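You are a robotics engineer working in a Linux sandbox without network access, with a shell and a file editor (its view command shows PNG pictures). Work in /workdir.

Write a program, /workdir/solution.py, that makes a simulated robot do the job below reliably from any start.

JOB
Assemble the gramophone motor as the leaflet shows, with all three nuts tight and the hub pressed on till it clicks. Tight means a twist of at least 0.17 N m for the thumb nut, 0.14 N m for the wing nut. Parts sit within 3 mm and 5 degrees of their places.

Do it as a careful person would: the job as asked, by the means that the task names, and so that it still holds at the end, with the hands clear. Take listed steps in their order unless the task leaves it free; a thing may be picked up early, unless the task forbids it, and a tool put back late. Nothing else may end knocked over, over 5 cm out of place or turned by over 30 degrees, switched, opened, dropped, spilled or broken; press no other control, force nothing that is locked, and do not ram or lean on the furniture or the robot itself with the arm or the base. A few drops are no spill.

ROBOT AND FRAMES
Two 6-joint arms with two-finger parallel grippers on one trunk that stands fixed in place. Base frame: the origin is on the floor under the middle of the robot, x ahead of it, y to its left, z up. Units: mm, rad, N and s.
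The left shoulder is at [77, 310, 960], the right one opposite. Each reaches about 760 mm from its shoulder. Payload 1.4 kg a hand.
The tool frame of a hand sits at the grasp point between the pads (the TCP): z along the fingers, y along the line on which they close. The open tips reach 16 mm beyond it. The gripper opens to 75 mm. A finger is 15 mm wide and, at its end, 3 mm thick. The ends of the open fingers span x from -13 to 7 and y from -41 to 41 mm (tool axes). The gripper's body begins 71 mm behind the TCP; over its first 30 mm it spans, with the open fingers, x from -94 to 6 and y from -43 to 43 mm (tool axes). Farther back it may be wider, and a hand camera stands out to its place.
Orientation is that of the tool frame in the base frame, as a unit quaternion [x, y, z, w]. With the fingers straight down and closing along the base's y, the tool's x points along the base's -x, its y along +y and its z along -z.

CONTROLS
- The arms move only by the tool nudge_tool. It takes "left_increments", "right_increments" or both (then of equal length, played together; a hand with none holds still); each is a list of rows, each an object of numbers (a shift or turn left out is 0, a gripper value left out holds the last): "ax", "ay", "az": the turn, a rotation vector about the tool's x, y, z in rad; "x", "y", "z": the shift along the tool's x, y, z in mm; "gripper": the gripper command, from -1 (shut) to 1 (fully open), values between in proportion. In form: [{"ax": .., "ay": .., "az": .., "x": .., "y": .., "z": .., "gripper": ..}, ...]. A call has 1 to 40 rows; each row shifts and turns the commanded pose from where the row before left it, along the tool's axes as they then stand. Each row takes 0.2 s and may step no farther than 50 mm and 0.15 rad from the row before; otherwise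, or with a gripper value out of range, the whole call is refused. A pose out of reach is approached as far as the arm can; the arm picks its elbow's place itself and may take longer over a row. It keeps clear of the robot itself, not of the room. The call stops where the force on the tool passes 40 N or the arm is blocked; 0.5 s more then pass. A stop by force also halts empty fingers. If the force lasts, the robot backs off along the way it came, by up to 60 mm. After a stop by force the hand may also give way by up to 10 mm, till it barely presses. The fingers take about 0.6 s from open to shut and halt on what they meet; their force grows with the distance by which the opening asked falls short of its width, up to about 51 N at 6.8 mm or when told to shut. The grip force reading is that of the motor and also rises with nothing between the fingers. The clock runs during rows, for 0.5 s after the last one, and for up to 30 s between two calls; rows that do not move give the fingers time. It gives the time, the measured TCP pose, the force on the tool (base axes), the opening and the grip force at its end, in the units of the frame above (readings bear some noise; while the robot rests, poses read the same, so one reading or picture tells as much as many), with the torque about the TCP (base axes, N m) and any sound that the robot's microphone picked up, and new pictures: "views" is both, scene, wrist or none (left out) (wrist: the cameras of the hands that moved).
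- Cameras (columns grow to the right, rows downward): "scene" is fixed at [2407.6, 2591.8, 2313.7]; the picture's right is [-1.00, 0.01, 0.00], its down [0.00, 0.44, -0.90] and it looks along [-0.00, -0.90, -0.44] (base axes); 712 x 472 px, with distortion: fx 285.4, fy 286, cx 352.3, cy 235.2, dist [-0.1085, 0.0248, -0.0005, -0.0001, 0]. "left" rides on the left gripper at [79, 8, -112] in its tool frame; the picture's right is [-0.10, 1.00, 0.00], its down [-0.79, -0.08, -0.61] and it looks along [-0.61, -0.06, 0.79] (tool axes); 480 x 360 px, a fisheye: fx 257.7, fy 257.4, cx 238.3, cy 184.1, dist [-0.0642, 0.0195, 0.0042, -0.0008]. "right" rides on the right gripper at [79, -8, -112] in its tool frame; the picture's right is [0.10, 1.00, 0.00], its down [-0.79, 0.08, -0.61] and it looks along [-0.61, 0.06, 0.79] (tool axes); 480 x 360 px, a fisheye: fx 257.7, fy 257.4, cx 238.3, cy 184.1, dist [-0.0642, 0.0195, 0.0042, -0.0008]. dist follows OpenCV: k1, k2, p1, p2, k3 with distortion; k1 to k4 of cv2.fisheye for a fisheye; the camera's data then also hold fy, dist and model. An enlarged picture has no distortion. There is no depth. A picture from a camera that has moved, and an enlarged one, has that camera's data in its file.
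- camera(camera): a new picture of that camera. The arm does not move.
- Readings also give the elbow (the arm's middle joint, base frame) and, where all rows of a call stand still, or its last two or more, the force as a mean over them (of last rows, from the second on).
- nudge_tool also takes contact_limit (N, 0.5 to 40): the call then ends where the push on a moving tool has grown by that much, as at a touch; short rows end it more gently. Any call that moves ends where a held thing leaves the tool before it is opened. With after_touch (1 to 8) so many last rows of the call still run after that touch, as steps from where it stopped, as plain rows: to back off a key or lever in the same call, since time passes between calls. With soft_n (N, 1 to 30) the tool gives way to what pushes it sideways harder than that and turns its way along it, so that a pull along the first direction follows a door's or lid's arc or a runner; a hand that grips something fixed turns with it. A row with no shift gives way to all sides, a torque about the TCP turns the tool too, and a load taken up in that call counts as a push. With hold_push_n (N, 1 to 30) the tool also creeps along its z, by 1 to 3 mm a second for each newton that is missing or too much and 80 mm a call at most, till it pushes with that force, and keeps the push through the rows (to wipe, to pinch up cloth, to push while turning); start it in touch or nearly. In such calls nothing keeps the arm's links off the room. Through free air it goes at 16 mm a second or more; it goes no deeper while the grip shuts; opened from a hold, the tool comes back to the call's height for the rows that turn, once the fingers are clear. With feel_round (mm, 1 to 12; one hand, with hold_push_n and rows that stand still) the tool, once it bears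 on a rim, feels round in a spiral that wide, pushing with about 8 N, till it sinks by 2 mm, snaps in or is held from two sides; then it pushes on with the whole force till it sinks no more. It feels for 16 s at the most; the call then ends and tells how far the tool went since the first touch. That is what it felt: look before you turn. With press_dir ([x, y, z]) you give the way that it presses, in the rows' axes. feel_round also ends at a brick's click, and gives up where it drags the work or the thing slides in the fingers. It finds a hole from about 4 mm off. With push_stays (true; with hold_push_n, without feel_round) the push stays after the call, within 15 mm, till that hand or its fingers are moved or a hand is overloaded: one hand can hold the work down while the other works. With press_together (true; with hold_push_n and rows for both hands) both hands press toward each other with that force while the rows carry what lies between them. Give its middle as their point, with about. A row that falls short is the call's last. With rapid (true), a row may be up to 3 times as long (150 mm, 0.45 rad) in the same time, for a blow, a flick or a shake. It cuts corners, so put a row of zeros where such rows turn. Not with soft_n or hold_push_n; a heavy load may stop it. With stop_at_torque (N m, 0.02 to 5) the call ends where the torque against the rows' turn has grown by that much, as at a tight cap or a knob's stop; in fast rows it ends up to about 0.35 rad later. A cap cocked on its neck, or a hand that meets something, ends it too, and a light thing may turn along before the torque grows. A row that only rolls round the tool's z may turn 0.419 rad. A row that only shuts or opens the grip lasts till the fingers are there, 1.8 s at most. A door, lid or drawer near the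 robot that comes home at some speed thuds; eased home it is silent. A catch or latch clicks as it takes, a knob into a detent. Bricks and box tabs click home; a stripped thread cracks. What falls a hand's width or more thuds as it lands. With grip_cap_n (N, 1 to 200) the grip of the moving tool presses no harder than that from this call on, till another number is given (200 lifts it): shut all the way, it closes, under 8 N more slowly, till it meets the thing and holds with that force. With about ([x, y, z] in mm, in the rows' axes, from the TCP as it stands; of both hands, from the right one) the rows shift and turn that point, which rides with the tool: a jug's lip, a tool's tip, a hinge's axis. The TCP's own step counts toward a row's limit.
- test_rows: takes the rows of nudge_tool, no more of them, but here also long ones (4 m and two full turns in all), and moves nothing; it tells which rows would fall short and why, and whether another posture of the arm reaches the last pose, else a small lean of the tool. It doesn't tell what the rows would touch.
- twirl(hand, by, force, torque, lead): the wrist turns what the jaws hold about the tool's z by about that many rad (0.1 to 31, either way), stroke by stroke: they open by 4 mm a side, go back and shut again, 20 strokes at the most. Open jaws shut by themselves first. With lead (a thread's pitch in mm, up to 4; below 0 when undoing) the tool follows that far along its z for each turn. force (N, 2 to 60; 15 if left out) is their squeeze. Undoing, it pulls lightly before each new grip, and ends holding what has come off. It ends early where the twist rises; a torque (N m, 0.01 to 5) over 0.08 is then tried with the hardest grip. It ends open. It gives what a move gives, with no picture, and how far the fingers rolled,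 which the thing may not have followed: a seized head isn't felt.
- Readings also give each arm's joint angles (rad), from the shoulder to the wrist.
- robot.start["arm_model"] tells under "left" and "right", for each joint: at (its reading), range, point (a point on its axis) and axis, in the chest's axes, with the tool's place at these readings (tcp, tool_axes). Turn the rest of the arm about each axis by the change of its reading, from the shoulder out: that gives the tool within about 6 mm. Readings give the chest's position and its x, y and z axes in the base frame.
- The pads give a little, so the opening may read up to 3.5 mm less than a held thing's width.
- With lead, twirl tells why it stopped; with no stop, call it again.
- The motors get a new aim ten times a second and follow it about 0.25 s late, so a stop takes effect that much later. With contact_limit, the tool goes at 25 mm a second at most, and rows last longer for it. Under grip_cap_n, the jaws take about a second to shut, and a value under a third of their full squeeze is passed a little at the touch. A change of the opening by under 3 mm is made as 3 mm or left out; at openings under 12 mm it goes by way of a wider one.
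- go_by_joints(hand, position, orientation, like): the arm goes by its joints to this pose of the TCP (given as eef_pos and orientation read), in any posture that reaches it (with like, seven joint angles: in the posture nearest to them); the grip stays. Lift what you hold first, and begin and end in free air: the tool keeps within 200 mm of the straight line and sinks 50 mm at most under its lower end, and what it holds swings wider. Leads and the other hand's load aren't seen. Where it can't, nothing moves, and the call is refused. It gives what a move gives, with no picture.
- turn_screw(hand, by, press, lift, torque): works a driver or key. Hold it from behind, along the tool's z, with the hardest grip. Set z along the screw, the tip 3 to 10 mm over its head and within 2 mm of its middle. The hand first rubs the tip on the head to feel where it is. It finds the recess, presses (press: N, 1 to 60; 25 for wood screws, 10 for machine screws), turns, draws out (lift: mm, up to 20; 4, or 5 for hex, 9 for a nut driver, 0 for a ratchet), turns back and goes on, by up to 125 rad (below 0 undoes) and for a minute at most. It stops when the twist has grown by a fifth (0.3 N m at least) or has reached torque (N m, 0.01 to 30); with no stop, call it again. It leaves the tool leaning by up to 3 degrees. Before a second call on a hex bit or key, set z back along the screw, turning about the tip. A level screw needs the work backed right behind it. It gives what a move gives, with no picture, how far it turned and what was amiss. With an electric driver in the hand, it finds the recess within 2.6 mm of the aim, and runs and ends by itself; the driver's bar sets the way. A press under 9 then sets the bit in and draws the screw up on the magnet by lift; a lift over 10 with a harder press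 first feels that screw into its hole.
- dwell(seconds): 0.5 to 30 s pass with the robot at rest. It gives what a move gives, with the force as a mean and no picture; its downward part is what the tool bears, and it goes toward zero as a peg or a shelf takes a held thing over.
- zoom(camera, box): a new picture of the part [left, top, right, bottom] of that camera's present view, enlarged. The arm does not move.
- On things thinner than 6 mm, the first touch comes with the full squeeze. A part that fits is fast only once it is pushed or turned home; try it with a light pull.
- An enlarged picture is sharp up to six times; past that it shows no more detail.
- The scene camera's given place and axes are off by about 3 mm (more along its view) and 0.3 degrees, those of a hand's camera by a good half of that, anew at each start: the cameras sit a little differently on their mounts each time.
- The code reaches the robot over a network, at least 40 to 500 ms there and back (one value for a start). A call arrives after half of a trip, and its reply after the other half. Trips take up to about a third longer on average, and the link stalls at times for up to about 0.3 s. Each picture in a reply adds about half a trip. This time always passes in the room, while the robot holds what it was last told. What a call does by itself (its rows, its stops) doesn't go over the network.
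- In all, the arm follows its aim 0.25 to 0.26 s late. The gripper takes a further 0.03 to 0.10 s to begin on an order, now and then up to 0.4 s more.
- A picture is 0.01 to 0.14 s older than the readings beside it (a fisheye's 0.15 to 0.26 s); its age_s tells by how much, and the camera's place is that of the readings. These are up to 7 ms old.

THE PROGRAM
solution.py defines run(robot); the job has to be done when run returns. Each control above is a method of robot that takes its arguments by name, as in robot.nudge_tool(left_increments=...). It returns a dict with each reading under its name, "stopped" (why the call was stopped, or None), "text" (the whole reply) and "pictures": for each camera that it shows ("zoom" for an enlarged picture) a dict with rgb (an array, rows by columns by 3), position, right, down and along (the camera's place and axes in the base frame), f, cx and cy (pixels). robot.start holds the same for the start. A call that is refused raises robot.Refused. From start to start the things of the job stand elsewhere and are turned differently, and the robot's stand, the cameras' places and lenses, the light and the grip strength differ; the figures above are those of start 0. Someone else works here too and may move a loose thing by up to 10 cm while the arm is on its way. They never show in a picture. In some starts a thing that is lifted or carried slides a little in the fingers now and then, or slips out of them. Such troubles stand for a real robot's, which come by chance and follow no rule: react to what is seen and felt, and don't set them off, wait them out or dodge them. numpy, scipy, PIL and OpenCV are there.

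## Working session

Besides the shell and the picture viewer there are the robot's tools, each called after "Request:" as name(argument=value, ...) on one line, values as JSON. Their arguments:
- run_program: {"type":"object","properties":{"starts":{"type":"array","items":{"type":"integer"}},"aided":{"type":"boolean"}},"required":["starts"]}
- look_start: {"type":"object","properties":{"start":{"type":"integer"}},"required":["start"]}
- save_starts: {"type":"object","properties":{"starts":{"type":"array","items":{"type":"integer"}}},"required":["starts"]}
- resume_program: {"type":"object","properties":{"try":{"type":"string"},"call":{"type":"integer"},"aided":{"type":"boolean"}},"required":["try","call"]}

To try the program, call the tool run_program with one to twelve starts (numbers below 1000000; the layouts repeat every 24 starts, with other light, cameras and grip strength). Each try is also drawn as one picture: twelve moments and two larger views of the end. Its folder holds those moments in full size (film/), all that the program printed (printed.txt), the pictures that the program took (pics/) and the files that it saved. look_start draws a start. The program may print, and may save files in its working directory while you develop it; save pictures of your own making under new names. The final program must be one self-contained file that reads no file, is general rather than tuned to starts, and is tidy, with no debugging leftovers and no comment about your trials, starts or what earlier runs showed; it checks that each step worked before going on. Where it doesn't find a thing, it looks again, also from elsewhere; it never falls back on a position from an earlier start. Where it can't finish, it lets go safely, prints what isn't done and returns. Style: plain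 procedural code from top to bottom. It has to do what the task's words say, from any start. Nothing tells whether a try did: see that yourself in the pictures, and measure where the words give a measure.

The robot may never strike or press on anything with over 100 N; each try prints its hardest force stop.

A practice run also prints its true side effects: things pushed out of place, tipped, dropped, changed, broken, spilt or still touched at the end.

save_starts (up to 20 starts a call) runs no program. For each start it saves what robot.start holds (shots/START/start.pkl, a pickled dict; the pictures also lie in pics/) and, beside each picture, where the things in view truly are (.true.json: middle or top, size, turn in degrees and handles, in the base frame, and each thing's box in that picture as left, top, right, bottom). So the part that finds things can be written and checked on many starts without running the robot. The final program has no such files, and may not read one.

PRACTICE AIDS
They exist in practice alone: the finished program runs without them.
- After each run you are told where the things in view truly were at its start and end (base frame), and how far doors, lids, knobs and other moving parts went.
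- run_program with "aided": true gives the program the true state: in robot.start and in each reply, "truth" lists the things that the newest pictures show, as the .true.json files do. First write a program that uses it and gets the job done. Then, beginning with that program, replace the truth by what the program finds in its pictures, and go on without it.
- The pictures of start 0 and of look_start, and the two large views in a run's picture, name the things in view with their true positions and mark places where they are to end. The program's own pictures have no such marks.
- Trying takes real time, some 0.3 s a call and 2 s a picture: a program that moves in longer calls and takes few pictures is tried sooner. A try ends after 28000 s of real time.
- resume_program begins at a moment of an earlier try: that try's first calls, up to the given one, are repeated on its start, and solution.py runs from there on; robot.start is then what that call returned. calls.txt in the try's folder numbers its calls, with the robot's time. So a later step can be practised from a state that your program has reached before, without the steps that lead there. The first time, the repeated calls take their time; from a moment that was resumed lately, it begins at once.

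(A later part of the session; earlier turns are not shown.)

```bash
cd /workdir; cat src/70_handling.py src/devhook.py; cat src/exp13.py
```

```text
# ---------------------------------------------------------------- looking at parts

def blockers_of(name):
    return standing_things([name])


def refit(hand, name, reach):
    """Looks at a part that lies within reach mm of where it was seen. Tells whether it is there."""
    thing, blockers = job.things[name], blockers_of(name)
    view = look(hand, middle_of(thing.solid, thing.pose), size_of(thing.solid) + 2 * reach + 15)
    guess = sweep(view, thing.solid, [thing.pose], reach, 0.5, blockers)[0]
    result = fit([view], thing.solid, guess, (3, 3, 1.5, 0.01, 0.01, 0.05), blockers=blockers, search=2, prior=thing.pose)
    if result.score > 0.4:
        thing.pose = result.pose
    return result.score > 0.4


def refit_held():
    """Measures how the part sits in the fingers. Tells whether it was seen there. A picture tells
    little about its distance, so it is taken to have stayed in place unless it plainly has not."""
    held, pads = job.held, np.array([0, 0, 10.0])
    m = job.things[held.name].solid
    view = in_tool_frame(look(held.hand, middle_of(m, tool_pose(held.hand) @ held.pose), size_of(m) + 25))
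    free = fit([view], m, held.pose, (3, 0.7, 3, 0.01, 0.1, 0.02), pivot=pads, search=2.5)
    firm = fit([view], m, free.pose, (0.2, 0.2, 0.2, 0.002, 0.003, 0.02), pivot=pads, search=1, prior=held.pose)
    result = firm if firm.score > free.score - 0.06 else free
    if result.score > 0.3:
        held.pose = result.pose
    return result.score > 0.3


def bed_offset(hand, point, before=None):
    """Where the bed truly lies in the frame that the readings give, as seen around a point.
    before is what a picture from nearly the same place has shown."""
    view = look(hand, point * [0.8, 0.7, 0.6], 220)
    held = [] if job.held is None else [(swollen(job.things[job.held.name].solid, 1.5), view.tool @ job.held.pose)]
    if before is None:
        before = np.eye(4)
        result = thorough_fit([view], assembly(), before, (3, 3, 3, 0.01, 0.01, 0.01), [(0, 4, 0), (4, 0, 0)],
                              pivot=point, blockers=held, search=2.5)
    else:
        result = fit([view], assembly(), before, (0.3, 0.3, 0.2, 0.001, 0.001, 0.002), pivot=point, blockers=held)
    return result.pose if result.score > 0.35 else before


# ---------------------------------------------------------------- taking and putting

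def holds(hand, width):
    return -5 < gap_of(hand) - width < 3


def take(name, move):
    """Grips the part and lifts it. Tells whether that worked."""
    thing, hand = job.things[name], move.hand
    thing.pose = move.start
    travel(hand, shift(0, 0, 45) @ thing.pose @ move.grip, gap=move.width + 20)
    if not refit(hand, name, 6):
        return False
    glide(hand, [shift(0, 0, 5) @ thing.pose @ move.grip], stride=14, gap=move.width + 14)
    if not refit(hand, name, 3):
        return False
    for _ in range(4):
        steer(hand, thing.pose @ move.grip, gain=0.8)
        if (abs(miss_of(hand, thing.pose @ move.grip)[:3]) < (1.5, 1.5, max(1, move.bite / 5))).all():
            break
    set_gap(hand, 0)
    grasp = tool_pose(hand)
    within = inv(grasp) @ thing.pose
    job.held = SimpleNamespace(hand=hand, name=name, pose=shift(0, -apply(within, move.centre)[1], 0) @ within,
                               width=move.width)
    thing.pose = None
    glide(hand, [grasp, shift(0, 0, 45) @ grasp], stride=9)
    return holds(hand, move.width)


def height_over(hand, goal):
    return -miss_of(hand, goal)[2]


def touch_down(goal, rise):
    """Lowers the held part squarely till it is on its post or bears on the tip. Tells if it went on."""
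    hand, depth = job.held.hand, np.clip(rise / 4, 4, 7)
    for _ in range(5):
        steer(hand, level_with(hand, goal), drop=np.clip(height_over(hand, goal) - rise - 2.5, 0.3, 6))
        if np.linalg.norm(miss_of(hand, goal)[:2]) < 0.7 and height_over(hand, goal) < rise + 5:
            break
    steer(hand, level_with(hand, goal), drop=max(height_over(hand, goal) - rise + depth, 3), push=1.5, stride=3)
    return height_over(hand, goal) < rise - depth


def thread_on(seat, rise, bed):
    """Brings the held part onto its post. Gives the tool's pose for the seat, or None if it did not go on.
    Where a small part bears on the tip, both are equally far from the camera, so a picture shows the miss."""
    held, hand = job.held, job.held.hand
    tip, small = seat[:3, 3] + rise * UP, size_of(job.things[held.name].solid) < 150
    steer(hand, shift(0, 0, rise + 9) @ bed @ seat @ inv(held.pose), gain=0.8)
    bed = bed_offset(hand, tip, bed)
    place = bed @ seat
    ray = unit(tip - apply(tool_pose(hand), mount_of(hand)[:3, 3]))
    ahead = unit(ray * [1, 1, 0])
    for along, across in ((0, 0), (0, 0), (1.3, 0), (-1.3, 0), (0, 0), (0, 1.3), (0, -1.3), (2.6, 0), (-2.6, 0)):
        offset = along * ahead + across * np.cross(UP, ahead)
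        goal = pose(p=offset) @ place @ inv(held.pose)
        if touch_down(goal, rise):
            return goal
        refit_held()
        T = tool_pose(hand) @ held.pose
        miss = untwist(shift(0, 0, rise) @ bed_offset(hand, tip, bed) @ seat @ inv(T), T[:3, 3])
        miss[:3] += offset - small * np.clip(miss[2] / ray[2], -5, 5) * ray
        height = small * np.clip(T[2, 3] - place[2, 3] - rise + 0.5, -2, 3)
        place = twist(np.r_[0.7 * np.clip(miss[:2], -4, 4), height, 0, 0, 0.7 * miss[5]], place[:3, 3]) @ place
        glide(hand, [tool_pose(hand), shift(0, 0, 12 + 5 * (not small)) @ tool_pose(hand)], stride=5)
    return None


def wiggle(hand, point, turn):
    """Rocks the hand a little about a point, and turns it to and fro about the upright there."""
    A, pivot = job.aims[hand], apply(job.read_poses[hand] @ inv(tool_pose(hand)), point)
    phases = np.arange(1, 9) * np.pi / 4
    send(hand, [twist(np.r_[0, 0, 0, 0.012 * out[:2], turn * out[1]], pivot) @ A for out in spokes(phases)] + [A])


def lower(goal):
    """Lowers the held part along its post till it bears. Tells how far it is then above the goal."""
    hand, round_part = job.held.hand, len(job.things[job.held.name].turns) > 2
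    glide(hand, [level_with(hand, goal), goal], stride=6, push=1.5)
    for push in (3, 5, 7):
        if height_over(hand, goal) < 1.5:
            break
        send(hand, steps_between(job.aims[hand], aim_for(hand, goal, push), 4))
        if height_over(hand, goal) > 1.5:
            wiggle(hand, apply(tool_pose(hand), job.held.pose[:3, 3]), 0.1 if round_part else 0.01)
    return height_over(hand, goal)


def put(name, seat):
    """Threads the held part onto its post and lowers it to its seat."""
    thing, held, hand = job.things[name], job.held, job.held.hand
    aside = -55 if name == 'bridge' else 0
    travel(hand, shift(aside, 0, thing.rise + 14) @ seat @ inv(held.pose))
    refit_held()
    bed = bed_offset(hand, seat[:3, 3] + thing.rise * UP)
    if aside:
        glide(hand, [shift(0, 0, thing.rise + 14) @ bed @ seat @ inv(held.pose)], stride=12)
    goal = thread_on(seat, thing.rise, bed)
    return goal is not None and lower(goal) < 3


def set_down(name, T):
    """Lowers the held part to the board, about as the pose T says."""
    held, hand = job.held, job.held.hand
    travel(hand, shift(0, 0, 25) @ T @ inv(held.pose))
    refit_held()
    goal = T @ inv(held.pose)
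    goal = shift(0, 0, BOARD_TOP - apply(goal, carried_points(hand))[:, 2].min()) @ goal
    steer(hand, shift(0, 0, 5) @ goal, gain=1, stride=6)
    steer(hand, level_with(hand, goal), drop=5 - miss_of(hand, goal)[2], stride=3)


def let_go(T):
    """Opens the fingers just enough, and lifts the hand off the part, which is left at T."""
    held, job.held = job.held, None
    job.things[held.name].pose = T
    glide(held.hand, [tool_pose(held.hand)], stride=15)
    set_gap(held.hand, held.width + 9)
    glide(held.hand, [shift(0, 0, 45) @ tool_pose(held.hand)], stride=10)
# ======== DEV HOOK ========
import pickle, time, os, sys
np.set_printoptions(precision=2, suppress=True, linewidth=200)
DEV = SimpleNamespace(calls=0, moves=[], n=0, t0=time.time(), last=None, pics=[])
class Spy:
    def __init__(s, r): s.r = r; s.start = r.start; s.Refused = r.Refused
    def __getattr__(s, name):
        def f(**k):
            DEV.calls += 1; rep = getattr(s.r, name)(**k); DEV.last = rep
            if name not in ('zoom', 'camera', 'test_rows'):
                DEV.moves.append(dict(call=DEV.calls, name=name, args=k, rep={a: b for a, b in rep.items() if a not in ('pictures', 'truth')}))
                if rep.get('stopped'): say('STOPPED', rep['stopped'])
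            return rep
        return f
def say(*a):
    print(f"[{DEV.calls} t={job.reading['clock']:.0f} r={time.time()-DEV.t0:.0f}]", *a, flush=True)
def overlay(view, items, text='', k=2, blockers=()):
    im = cv2.resize((255 * (view.rgb[:, :, ::-1] / 255.) ** 0.75).astype(np.uint8), None, fx=k, fy=k, interpolation=cv2.INTER_CUBIC)
    for i, (m, T) in enumerate(items):
        e = outline(view, m, T, [o for j, o in enumerate(items) if j != i] + list(blockers), spacing=4)
        if not len(e): continue
        for p, w in zip(in_picture(view, e, T)[0], matches(view, e, T, 1.3)[2]):
            cv2.circle(im, tuple(np.round(((p + 0.5) * k - 0.5) * 8).astype(int)), 9, (0, 255, 0) if w > 0.3 else (255, 0, 255), -1, cv2.LINE_AA, 3)
    im = np.ascontiguousarray(im[::-1, ::-1]); DEV.n += 1
    cv2.putText(im, f'{DEV.n} c{DEV.calls} {text}', (5, 32), 0, 1.1, (0, 0, 255), 2)
    cv2.imwrite(f'ov_{DEV.n:03d}.jpg', im, [cv2.IMWRITE_JPEG_QUALITY, 80]); return DEV.n
def mm_deg(x): return np.asarray(x) * [1, 1, 1, 1 / DEG, 1 / DEG, 1 / DEG]
_note_sight = note_sight
def note_sight(view, f, rounds=1):
    n = overlay(view, [(assembly(), f.pose)], 'bed')
    _note_sight(view, f, rounds)
    h, q, cam, piv, w = job.sights[-1]
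    say(f'ov{n} sight {h} score {f.score:.2f} off', mm_deg(untwist(f.pose, f.pivot)), 'resid', mm_deg(untwist(true_camera(h, q, estimate(h)) @ inv(cam), piv)))
_hand_view = hand_view
def reading_pose(h): return job.read_poses[h]
def hand_view(hand, picture, rgb, f, centre):
    v = _hand_view(hand, picture, rgb, f, centre)
    DEV.pics.append(dict(call=DEV.calls, hand=hand, rgb=rgb, f=f, centre=centre, camera=v.camera, tool=v.tool, joints=v.joints, gap=gap_of(hand)))
    return v
def checkpoint(tag):
    job.dev_calls = DEV.calls
    pickle.dump({k: v for k, v in vars(job).items() if k not in ('robot', 'reading')}, open(f'state_{DEV.calls:04d}_{tag}.pkl', 'wb'))
    say('checkpoint', tag)
def restore(robot, blob):
    import base64, zlib
    vars(job).update(pickle.loads(zlib.decompress(base64.b64decode(blob)))); job.robot = robot; note_reading(robot.start); DEV.calls = job.dev_calls
def dump():
    pickle.dump(dict(moves=DEV.moves, pics=DEV.pics), open('log.pkl', 'wb'))
def slack(h): return (aim_for(h, tool_pose(h)) - job.aims[h])[2, 3]
def F(h): return np.array(job.reading[h+'_ft_force'])
def wrapfn(name, after):
    g = globals()
    if name not in g: return
    f = g[name]
    def w(*a, **k):
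        r = f(*a, **k); after(r, *a, **k); return r
    g[name] = w
def _after_steer(r, h, goal, drop=0.0, **k):
    DEV.goal = goal
    say(f'  steer drop {drop:.1f} miss', mm_deg(miss_of(h, goal)).round(1), f'z {tool_pose(h)[2,3]:.1f} slack {slack(h):.1f} Fz {F(h)[2]}')
wrapfn('steer', _after_steer)
_fit = fit
def fit(views, m, T, *a, **k):
    r = _fit(views, m, T, *a, **k); DEV.fit = (views[0], m, k.get('prior') if k.get('prior') is not None else T, r, k.get('blockers', ())); return r
_tfit = thorough_fit
def thorough_fit(views, m, T, *a, **k):
    r = _tfit(views, m, T, *a, **k); DEV.fit = (views[0], m, k.get('prior') if k.get('prior') is not None else T, r, k.get('blockers', ())); return r
def lag_weight(h):
    q = reading_joints(h); th = job.things[job.held.name]; p = middle_of(th.solid, job.held.pose)
    z = np.array([apply(forward(h, q + dq), p)[2] for dq in np.vstack([np.zeros(6), 1e-5 * np.eye(6)])]); g = (z[1:] - z[0]) / 1e-5 / STIFFNESS
    lag = backward(h, job.aims[h]) - q; w = 1 / np.array([3, 8, 8, 8, 4, 4]) ** 2
    return (g * w) @ lag / ((g * w) @ g)
def _after_travel(r, h, goal, *a, **k):
    say('  travel miss', mm_deg(miss_of(h, goal)).round(1), 'F', F(h), 'gap', gap_of(h), f'weight {lag_weight(h):.1f}' if job.held else '')
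wrapfn('travel', _after_travel)
def _after_take(r, name, mv):
    if job.held: say('  took', r, 'gap', gap_of(mv.hand), 'F', F(mv.hand), f'weight {lag_weight(mv.hand):.1f}')
wrapfn('take', _after_take)
def _show(tag):
    def after(res, *a, **k):
        v, m, T, r, bl = DEV.fit
        n = overlay(v, [(m, r.pose)], tag + ' ' + ' '.join(x for x in a if isinstance(x, str)), blockers=bl)
        DEV.pics[-1].update(tag=tag, args=[x for x in a if isinstance(x, str)], fit=r.pose, held=job.held and (job.held.name, job.held.pose), ov=n)
        say(f'ov{n}', tag, *[x for x in a if isinstance(x, str)], f'score {r.score:.2f}/{r.total:.0f} moved', mm_deg(untwist(r.pose @ inv(T), r.pivot)).round(1))
    return after
for _n in ('refit', 'refit_held', 'bed_offset'): wrapfn(_n, _show(_n))
def refresh_parts():
    fresh = make_parts()
    for n in fresh:
        fresh[n].pose, fresh[n].fixed = job.things[n].pose, job.things[n].fixed
    job.things.update(fresh); job.things['surroundings'].solid = make_surroundings()
    job.things['bed'].solid = make_bed()
    for t in job.things.values(): t.solid.inset = 0.25
wrapfn('wiggle', lambda r, h, *a: say(f'  wiggled z {tool_pose(h)[2,3]:.1f} slack {slack(h):.1f}'))
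wrapfn('lower', lambda r, *a: say(f'  lowered, height {r:.1f}'))
wrapfn('scrub', lambda r, h: say('  scrubbed', mm_deg(miss_of(h, DEV.goal)).round(1), f'z {tool_pose(h)[2,3]:.1f} slack {slack(h):.1f}'))
wrapfn('touch_down', lambda r, *a: say('  touch_down', r, 'goal', a[0][:3,3]))
def run(robot):
    restore(Spy(robot), STATE)
    try:
        refresh_parts()
        for n in list(make_parts())[:8]:
          th=job.things[n]
          if th.fixed: continue
          for k in range(3):
            if job.held is None:
                mv=plan_move(n)
                if mv is None: say('NO MOVE',n); return
                say('=====',n,mv.hand,'cost %.2f'%mv.cost,'staging' if mv.rest is not None else '','yaw',round(heading(mv.start)/DEG),round(heading(mv.goal)/DEG))
                if not take(n,mv): say('take failed',gap_of(mv.hand)); return
                if mv.rest is not None: set_down(n,mv.goal); let_go(mv.rest); continue
                job.mv=mv; checkpoint('held')
            else: mv=job.mv
            if not put(n,mv.goal): say('put failed'); checkpoint('fail'); refit_held(); bed_offset(mv.hand,mv.goal[:3,3]); return
            let_go(mv.goal); refit(mv.hand,n,3); th.pose=mv.goal; th.fixed=True; checkpoint(n.replace(' ','_')); break
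        sight_bed(mv.hand,5)
    finally:
        dump()
```

```bash
cd /workdir; cat tmp/s11.py tmp/s12.py tmp/sv.py; cat tmp/dev.py
```

```text
exec(open('/workdir/tmp/sv.py').read())
PEGS={'left pillar':(-40,60),'right pillar':(-40,0),'second wheel':(40,75),'governor':(40,-5),'spindle':(40,-75),'brake':(-35,-65)}
def make_leaflet():
    m=solid()
    add_prism(m,'s',[(0,-210,0),(140,-210,265),(144,-210,263),(5,-210,0)],(0,420,0))
    add_box(m,'s',3,193,-210,210,0,2)
    return m
LEAF={'030_start17':(205,-11,2.2),'030_start22':(205,-39,0),'031_start4':(208,-29,-2.6),'031_start16':(208,-1,0)}
def known(r):
    job.things['leaflet']=SimpleNamespace(solid=make_leaflet(),pose=shift(*LEAF[r][:2],-12)@spin(LEAF[r][2]*DEG),fixed=False)
    job.things['peg board']=SimpleNamespace(solid=make_peg_board(),pose=shift(65,-260,0),fixed=False)
    job.things['rest']=SimpleNamespace(solid=make_bridge_rest(),pose=shift(10,268,0),fixed=False)
    job.things['bridge'].pose=shift(10,268,10)
    for n,p in PEGS.items(): job.things[n].pose=shift(65,-260,0)@shift(*p,8)
BENCH=(-205,330,-480,480)
def odd_spots(view,dbg=None):
    step=2.0
    grid=np.stack(np.meshgrid(np.arange(*BENCH[:2],step),np.arange(*BENCH[2:],step),[0.],indexing='ij'),-1)[:,:,0]
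    free=np.linalg.norm(grid-view.camera[:3,3],axis=2)<430
    free[free]=in_sight(view,grid[free],[(swollen(m,3),T) for m,T in standing_things(['surroundings'])])
    free&=view.valid(grid)
    free=cv2.erode(free.astype(np.uint8),np.ones((5,5)))
    plan=cv2.remap(np.log(view.smooth+30),project(view,grid).astype(np.float32),None,cv2.INTER_LINEAR)
    gx,gy=(cv2.Sobel(plan,-1,dx,1-dx,scale=0.125)*free[...,None] for dx in (1,0))
    xx,xy,yy=(cv2.GaussianBlur(g.sum(2),(0,0),4) for g in (gx*gx,gx*gy,gy*gy))
    odd=np.sqrt(np.maximum((xx+yy)/2-np.hypot((xx-yy)/2,xy),0))
    peaks=(odd==cv2.dilate(odd,np.ones((13,13))))&(odd>0.02)
    order=np.argsort(-odd[peaks])
    if dbg is not None: dbg.append((plan,free,odd))
    return grid[peaks][order],odd[peaks][order]
if __name__=='__main__':
  for r in RUNS:
    L=load(r); known(r); ims=[]
    tr=[(a['name'],np.array(a['centre'])-[465,job.Y0,752]) for a in job.truth if any(k in a['name'] for k in ('barrel','ratchet','hub','nut','pawl'))]
    for p in L:
        if p['tag']!='wide': continue
        v=view_of(p); t=time.time(); dbg=[]
        def valid(g,v=v):
            u=fisheye_pixels(v.hand,apply(inv(v.camera),g)); return ((u>2)&(u<(477,357))).all(-1)&(np.linalg.norm(u-(240,180),axis=-1)<262)
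        v.valid=valid
        S,W=odd_spots(v,dbg); out=[]
        for s,w in zip(S,W):
            d=[np.linalg.norm(project(v,s)-project(v,c))*pixel_size(v,c) for n,c in tr]; i=int(np.argmin(d))
            out.append(f'{tr[i][0][:6]}{d[i]:.0f}:{w*100:.0f}' if d[i]<45 else f'?({s[0]:.0f},{s[1]:.0f}):{w*100:.0f}')
        print(r[4:],p['spot'],f'{time.time()-t:.1f}s',' '.join(out))
        plan,free,odd=dbg[0]; im=np.clip(np.exp(plan)-30,0,255)*(0.35+0.65*free[...,None]); im=np.ascontiguousarray(im[:,:,::-1].astype(np.uint8))
        for s,w in zip(S,W): cv2.circle(im,(int((s[1]+480)/2),int((s[0]+205)/2)),int(w*100),(0,0,255),1)
        ims.append(im[::-1,::-1])
    sheet(ims,3,f'tmp/odd_{r}.png')
exec(open('/workdir/tmp/s11.py').read().split("if __name__")[0])
def sphere(count):
    z = (np.arange(count) + 0.5) * 2 / count - 1
    return spokes(np.arange(count) * 2.39996) * np.sqrt(1 - z * z)[:, None] + np.outer(z, UP)
def floor_under(p,margin=0):
    x,y=p[...,0],p[...,1]
    return np.where((x>BOARD[0]-margin)&(x<BOARD[1]+margin)&(y>BOARD[2]-margin)&(y<BOARD[3]+margin),BOARD_TOP,TABLE_TOP)
def grounded(view,m,T,margin):
    ray=unit(middle_of(m,T)-view.camera[:3,3]); P=apply(T,np.vstack([corners_of(m),m.edges[::4,POINT]]))
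    steps=np.arange(-50,50,0.5); Q=P[None]+steps[:,None,None]*ray
    free=(Q[...,2]-floor_under(Q,margin)).min(1)>0
    return pose(p=steps[max(0,np.argmin(np.r_[free,False])-1)]*ray)@T
def alike(thing,A,B):
    near=np.linalg.norm(middle_of(thing.solid,A)-middle_of(thing.solid,B))<6
    return near and min(np.linalg.norm(rotvec(T[:3,:3]@B[:3,:3].T)) for T in same_poses(A,thing.turns))<0.45
def rested(view,m,result,blockers):
    middle=middle_of(m,result.pose); best=None
    axis=result.pose[:3,2]; options=[]
    flat=twist(np.r_[0,0,0,rotvec(turn_onto(axis,np.sign(axis[2])*UP))],middle)@result.pose
    for T,tilt,bonus in [(result.pose,0.15,0)]+[(flat,0.01,0.06)]*int(abs(axis[2])>0.85):
        low,high=(grounded(view,m,T,margin) for margin in (-4,4))
        for U in [low]+[high]*int(abs(low-high).max()>2):
            f=fit([view],m,U,(6,6,1.5,tilt,tilt,0.2),search=1.5,blockers=blockers); f.merit=f.score+bonus; options.append(f)
    return max(options,key=lambda f:f.merit)
def recognise(view,marks,name,spot,reach=30):
    thing=job.things[name]; m=thing.solid; eye=view.camera[:3,3]; ray=unit(spot-eye); is_round=len(thing.turns)>2
    middle=on_level(view,project(view,spot),floor_under(spot)+size_of(m)/6)
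    sides=spokes(np.arange(0.1,np.pi,0.17))[:,[1,2,0]] if is_round else sphere(120)
    if len(thing.turns)==2: sides=sides[sides[:,0]>-0.1]
    poses=[pose(turn_onto(s,-ray)) for s in sides]
    poses=[pose(p=middle-middle_of(m,T))@T for T in poses]
    t=time.time(); blockers=blockers_of(name)
    G=sweep(view,m,poses,reach,size_of(m)/55,rolls=np.arange(30)*np.pi/15)
    t1=time.time(); picks=[]
    for T in G:
        if len(picks)<6 and not any(alike(thing,T,U) for U in picks): picks.append(T)
    res=[]
    for T in picks:
        f=fit([view],m,T,(10,10,6,.3,.3,.3),search=size_of(m)/25,blockers=blockers)
        if f.score<0.25: f.merit=f.score-0.2; f.clutter=0; res.append(f); continue
        f=rested(view,m,f,blockers); back=inv(f.pose)
        inner,outer=(hidden(swollen(m,by),apply(back,eye),apply(back,marks)) for by in (3,14))
        f.clutter=(outer&~inner).sum()/(outer.sum()+20); f.merit-=0.6*f.clutter; res.append(f)
    best=max(res,key=lambda f:f.merit)
    best.t=(t1-t,time.time()-t1)
    return best
KINDS=['barrel','hub','ratchet','left thumb nut','wing nut','pawl']
if __name__=='__main__':
  ims=[]; rng=np.random.default_rng(0)
  for r in RUNS[int(sys.argv[1])::2]:
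    L=load(r); known(r); del job.things['surroundings']
    for i,p in enumerate(L):
        if p['tag']!='part': continue
        v=view_of(p); spot=p['p']+np.r_[rng.uniform(-7,7,2),0]; spot=on_level(v,project(v,spot),0)
        v,px=without_lines(v,42/pixel_size(v,spot)); marks=on_level(v,px,TABLE_TOP-5)
        marks=marks[in_sight(v,marks,[(swollen(m,4),T) for m,T in standing_things()])]
        R={n:recognise(v,marks,n,spot) for n in KINDS}
        n=max(R,key=lambda n:R[n].merit); f=R[n]; m=job.things[n].solid
        print(r[9:],i,p['truth']['name'][:7],'t',p['truth']['tilt'],'->',n[:7],'err',(middle_of(m,f.pose)-p['p']).round(0),'tilt',round(angle_between(f.pose[:3,2],UP)/DEG),f'c{f.clutter:.2f}',' '.join(f"{k[-5:]}:{x.merit:.2f}" for k,x in R.items()),np.sum([x.t for x in R.values()],0).round(1),flush=True)
        v.rgb=(v.rgb*(0.5+0.5*v.keep[...,None])).astype(np.uint8)
        for u in project(v,marks).round().astype(int): v.rgb[u[1],u[0]]=(0,255,255)
        ims.append(draw(v,[(m,f.pose)],1,f'{r[9:]}:{i} {n}'))
  sheet(ims,6,f'tmp/id{sys.argv[1]}.png',266)
exec(open('/workdir/tmp/dev.py').read())
RUNS=('030_start17','030_start22','031_start4','031_start16')
def load(r):
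    vars(job).update(pickle.load(open(glob.glob(f'/workdir/runs/{r}/state_*cal.pkl')[0],'rb')))
    job.things={'bed':SimpleNamespace(solid=make_bed(),pose=np.eye(4),fixed=True),'surroundings':SimpleNamespace(solid=make_surroundings(),pose=np.eye(4),fixed=False)}
    job.things.update(make_parts())
    L=pickle.load(open(f'/workdir/runs/{r}/log.pkl','rb'))['pics']
    job.Y0=next(a['centre'][1] for a in job.truth if a['name']=='motor bed')
    return L
def view_of(p):
    rgb=p['rgb']
    if rgb is None:
        f,centre=p['f'],p['centre']; u,v=np.meshgrid(np.arange(1120.0),np.arange(520.0))
        source=fisheye_pixels(p['hand'],np.dstack([u-centre[0],v-centre[1],np.full(u.shape,f)]))
        rgb=cv2.remap(p['raw'],source.astype(np.float32),None,cv2.INTER_CUBIC,borderMode=cv2.BORDER_REPLICATE)
    v=make_view(rgb,p['f'],p['centre'],p['camera']); v.hand,v.tool=p['hand'],p['tool']; v.blockers=[(make_hand(p['gap']),v.tool)]
    return v
def ortho(v,z=0,x=(-230,420),y=(-480,480)):
    X,Y=np.meshgrid(np.arange(x[1],x[0],-1.),np.arange(y[1],y[0],-1.),indexing='ij')
    P=np.dstack([X,Y,np.full(X.shape,z)]); uv=project(v,P).astype(np.float32)
    return cv2.remap(v.rgb,uv,None,cv2.INTER_LINEAR)
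import sys,pickle,time,json,glob
for _f in sorted(glob.glob('/workdir/src/[1-8][0-9]_*.py')): exec(compile(open(_f).read(),_f,'exec'))
np.set_printoptions(precision=2,suppress=True,linewidth=200)
def cam_pose(p):
    u,_,vt=np.linalg.svd(np.array([p['right'],p['down'],p['along']],float).T); return pose(u@vt,p['position'])
def rpose(r,h): return pose(Rotation.from_quat(r[h+'_orientation']).as_matrix(),r[h+'_eef_pos'])
def pview(p,cam=None): return make_view(p['rgb'],p['f'],(p['cx'],p['cy']),cam_pose(p) if cam is None else cam)
def sheet(ims,cols,out,w=None):
    w=w or ims[0].shape[1]
    ims=[cv2.resize(np.ascontiguousarray(i),(w,w*i.shape[0]//i.shape[1]),interpolation=cv2.INTER_AREA) for i in ims]
    H=max(i.shape[0] for i in ims); ims=[np.vstack([i,np.zeros((H-i.shape[0],w,3),np.uint8)]) for i in ims]
    while len(ims)%cols: ims.append(np.zeros_like(ims[0]))
    cv2.imwrite(out,np.vstack([np.hstack(ims[i:i+cols]) for i in range(0,len(ims),cols)]))
def draw(view,items,k=2,text='',gamma=0.75,blockers=()):
    im=cv2.resize((255*(view.rgb[:,:,::-1]/255.)**gamma).astype(np.uint8),None,fx=k,fy=k,interpolation=cv2.INTER_CUBIC)
    for i,(m,T) in enumerate(items):
        e=outline(view,m,T,[o for j,o in enumerate(items) if j!=i]+list(blockers),spacing=4)
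        if not len(e): continue
        uv=in_picture(view,e,T)[0]; w=matches(view,e,T,1.3)[2]
        for p,ww in zip(uv,w): cv2.circle(im,tuple(np.round(((p+0.5)*k-0.5)*8).astype(int)),8,(0,255,0) if ww>0.3 else (255,0,255),-1,cv2.LINE_AA,3)
    im=np.ascontiguousarray(im[::-1,::-1]); cv2.putText(im,text,(5,30),0,1,(0,0,255),2); return im
def bundle(build,g,free,views,Ts,widths=(5,4,3,2,1.5,1.3,1.3),gs=1.0,spread=(3,3,3,.03,.03,.03),group=None,blockers=None,pivots=None):
    """geometry fit; Ts are poses per group"""
    global steps_along
    g=dict(g); g0=dict(g); group=group or list(range(len(views))); T0=list(Ts); Ts=list(Ts); nf=len(free); orig=steps_along
    for width in widths:
        rec=[]
        def record(L): rec.append(orig(L)); return rec[-1]
        steps_along=record; m=build(g); ms=[]
        for k in free:
            it=iter(rec); steps_along=lambda L: next(it); ms.append(build({**g,k:g[k]+0.01}))
        steps_along=orig
        m.edges[:,TOOTH]=np.arange(len(m.edges))
        H=np.zeros((nf+6*len(Ts),)*2); b=np.zeros(len(H)); sc=[]
        for i,v in enumerate(views):
            T=Ts[group[i]]; e=outline(v,m,T,blockers[i] if blockers else ())
            if len(e)<5: continue
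            idx=e[:,TOOTH].astype(int); slope,r,w=matches(v,e,T,width); sc.append(w.mean()); w=w*e[:,CREASE]/(width+.5)**2
            J=np.zeros((len(e),len(H))); radial=unit(e[:,POINT]-m.edges[idx,POINT])
            for j,mm in enumerate(ms):
                d=mm.edges[idx,POINT]-m.edges[idx,POINT]+radial*(abs(mm.edges[idx,LIMB])-abs(m.edges[idx,LIMB]))[:,None]
                J[:,j]=((d@T[:3,:3].T)*slope).sum(1)/0.01
            piv=T0[group[i]][:3,3] if pivots is None else pivots[group[i]]
            J[:,nf+6*group[i]:nf+6*group[i]+6]=np.c_[slope,np.cross(apply(T,e[:,POINT])-piv,slope)]
            H+=J.T@(J*w[:,None]); b+=J.T@(w*r)
        W=np.r_[np.full(nf,1/gs**2),np.tile(1/np.square(spread),len(Ts))]
        P=[T0[i][:3,3] if pivots is None else pivots[i] for i in range(len(Ts))]
        b-=W*np.concatenate([[g[k]-g0[k] for k in free]]+[untwist(T@inv(t0),p) for T,t0,p in zip(Ts,T0,P)])
        H+=np.diag(W); x=np.linalg.solve(H,b)
        for j,k in enumerate(free): g[k]+=x[j]
        Ts=[twist(x[nf+6*i:nf+6*i+6],P[i])@T for i,T in enumerate(Ts)]
    sd=np.sqrt(np.diag(np.linalg.inv(H)))
    print(' '.join(f'{k}={g[k]:.2f}({sd[j]:.2f})' for j,k in enumerate(free)),'score',np.round(np.mean(sc),2))
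    return g,Ts
def undist(p,f=600,c=(240,240),n=480):
    u,v=np.meshgrid(np.arange(n),np.arange(n)); P=np.stack([(u-c[0])/f,(v-c[1])/f,np.ones_like(u)],-1).reshape(1,-1,3)
    K=np.array([[p['f'],0,p['cx']],[0,p['fy'],p['cy']],[0,0,1]])
    uv=cv2.fisheye.projectPoints(P,np.zeros(3),np.zeros(3),K,np.array(p['dist'][:4],float))[0].reshape(n,n,2).astype(np.float32)
    return dict(p,rgb=cv2.remap(p['rgb'],uv,None,cv2.INTER_CUBIC),f=f,cx=c[0],cy=c[1])
```

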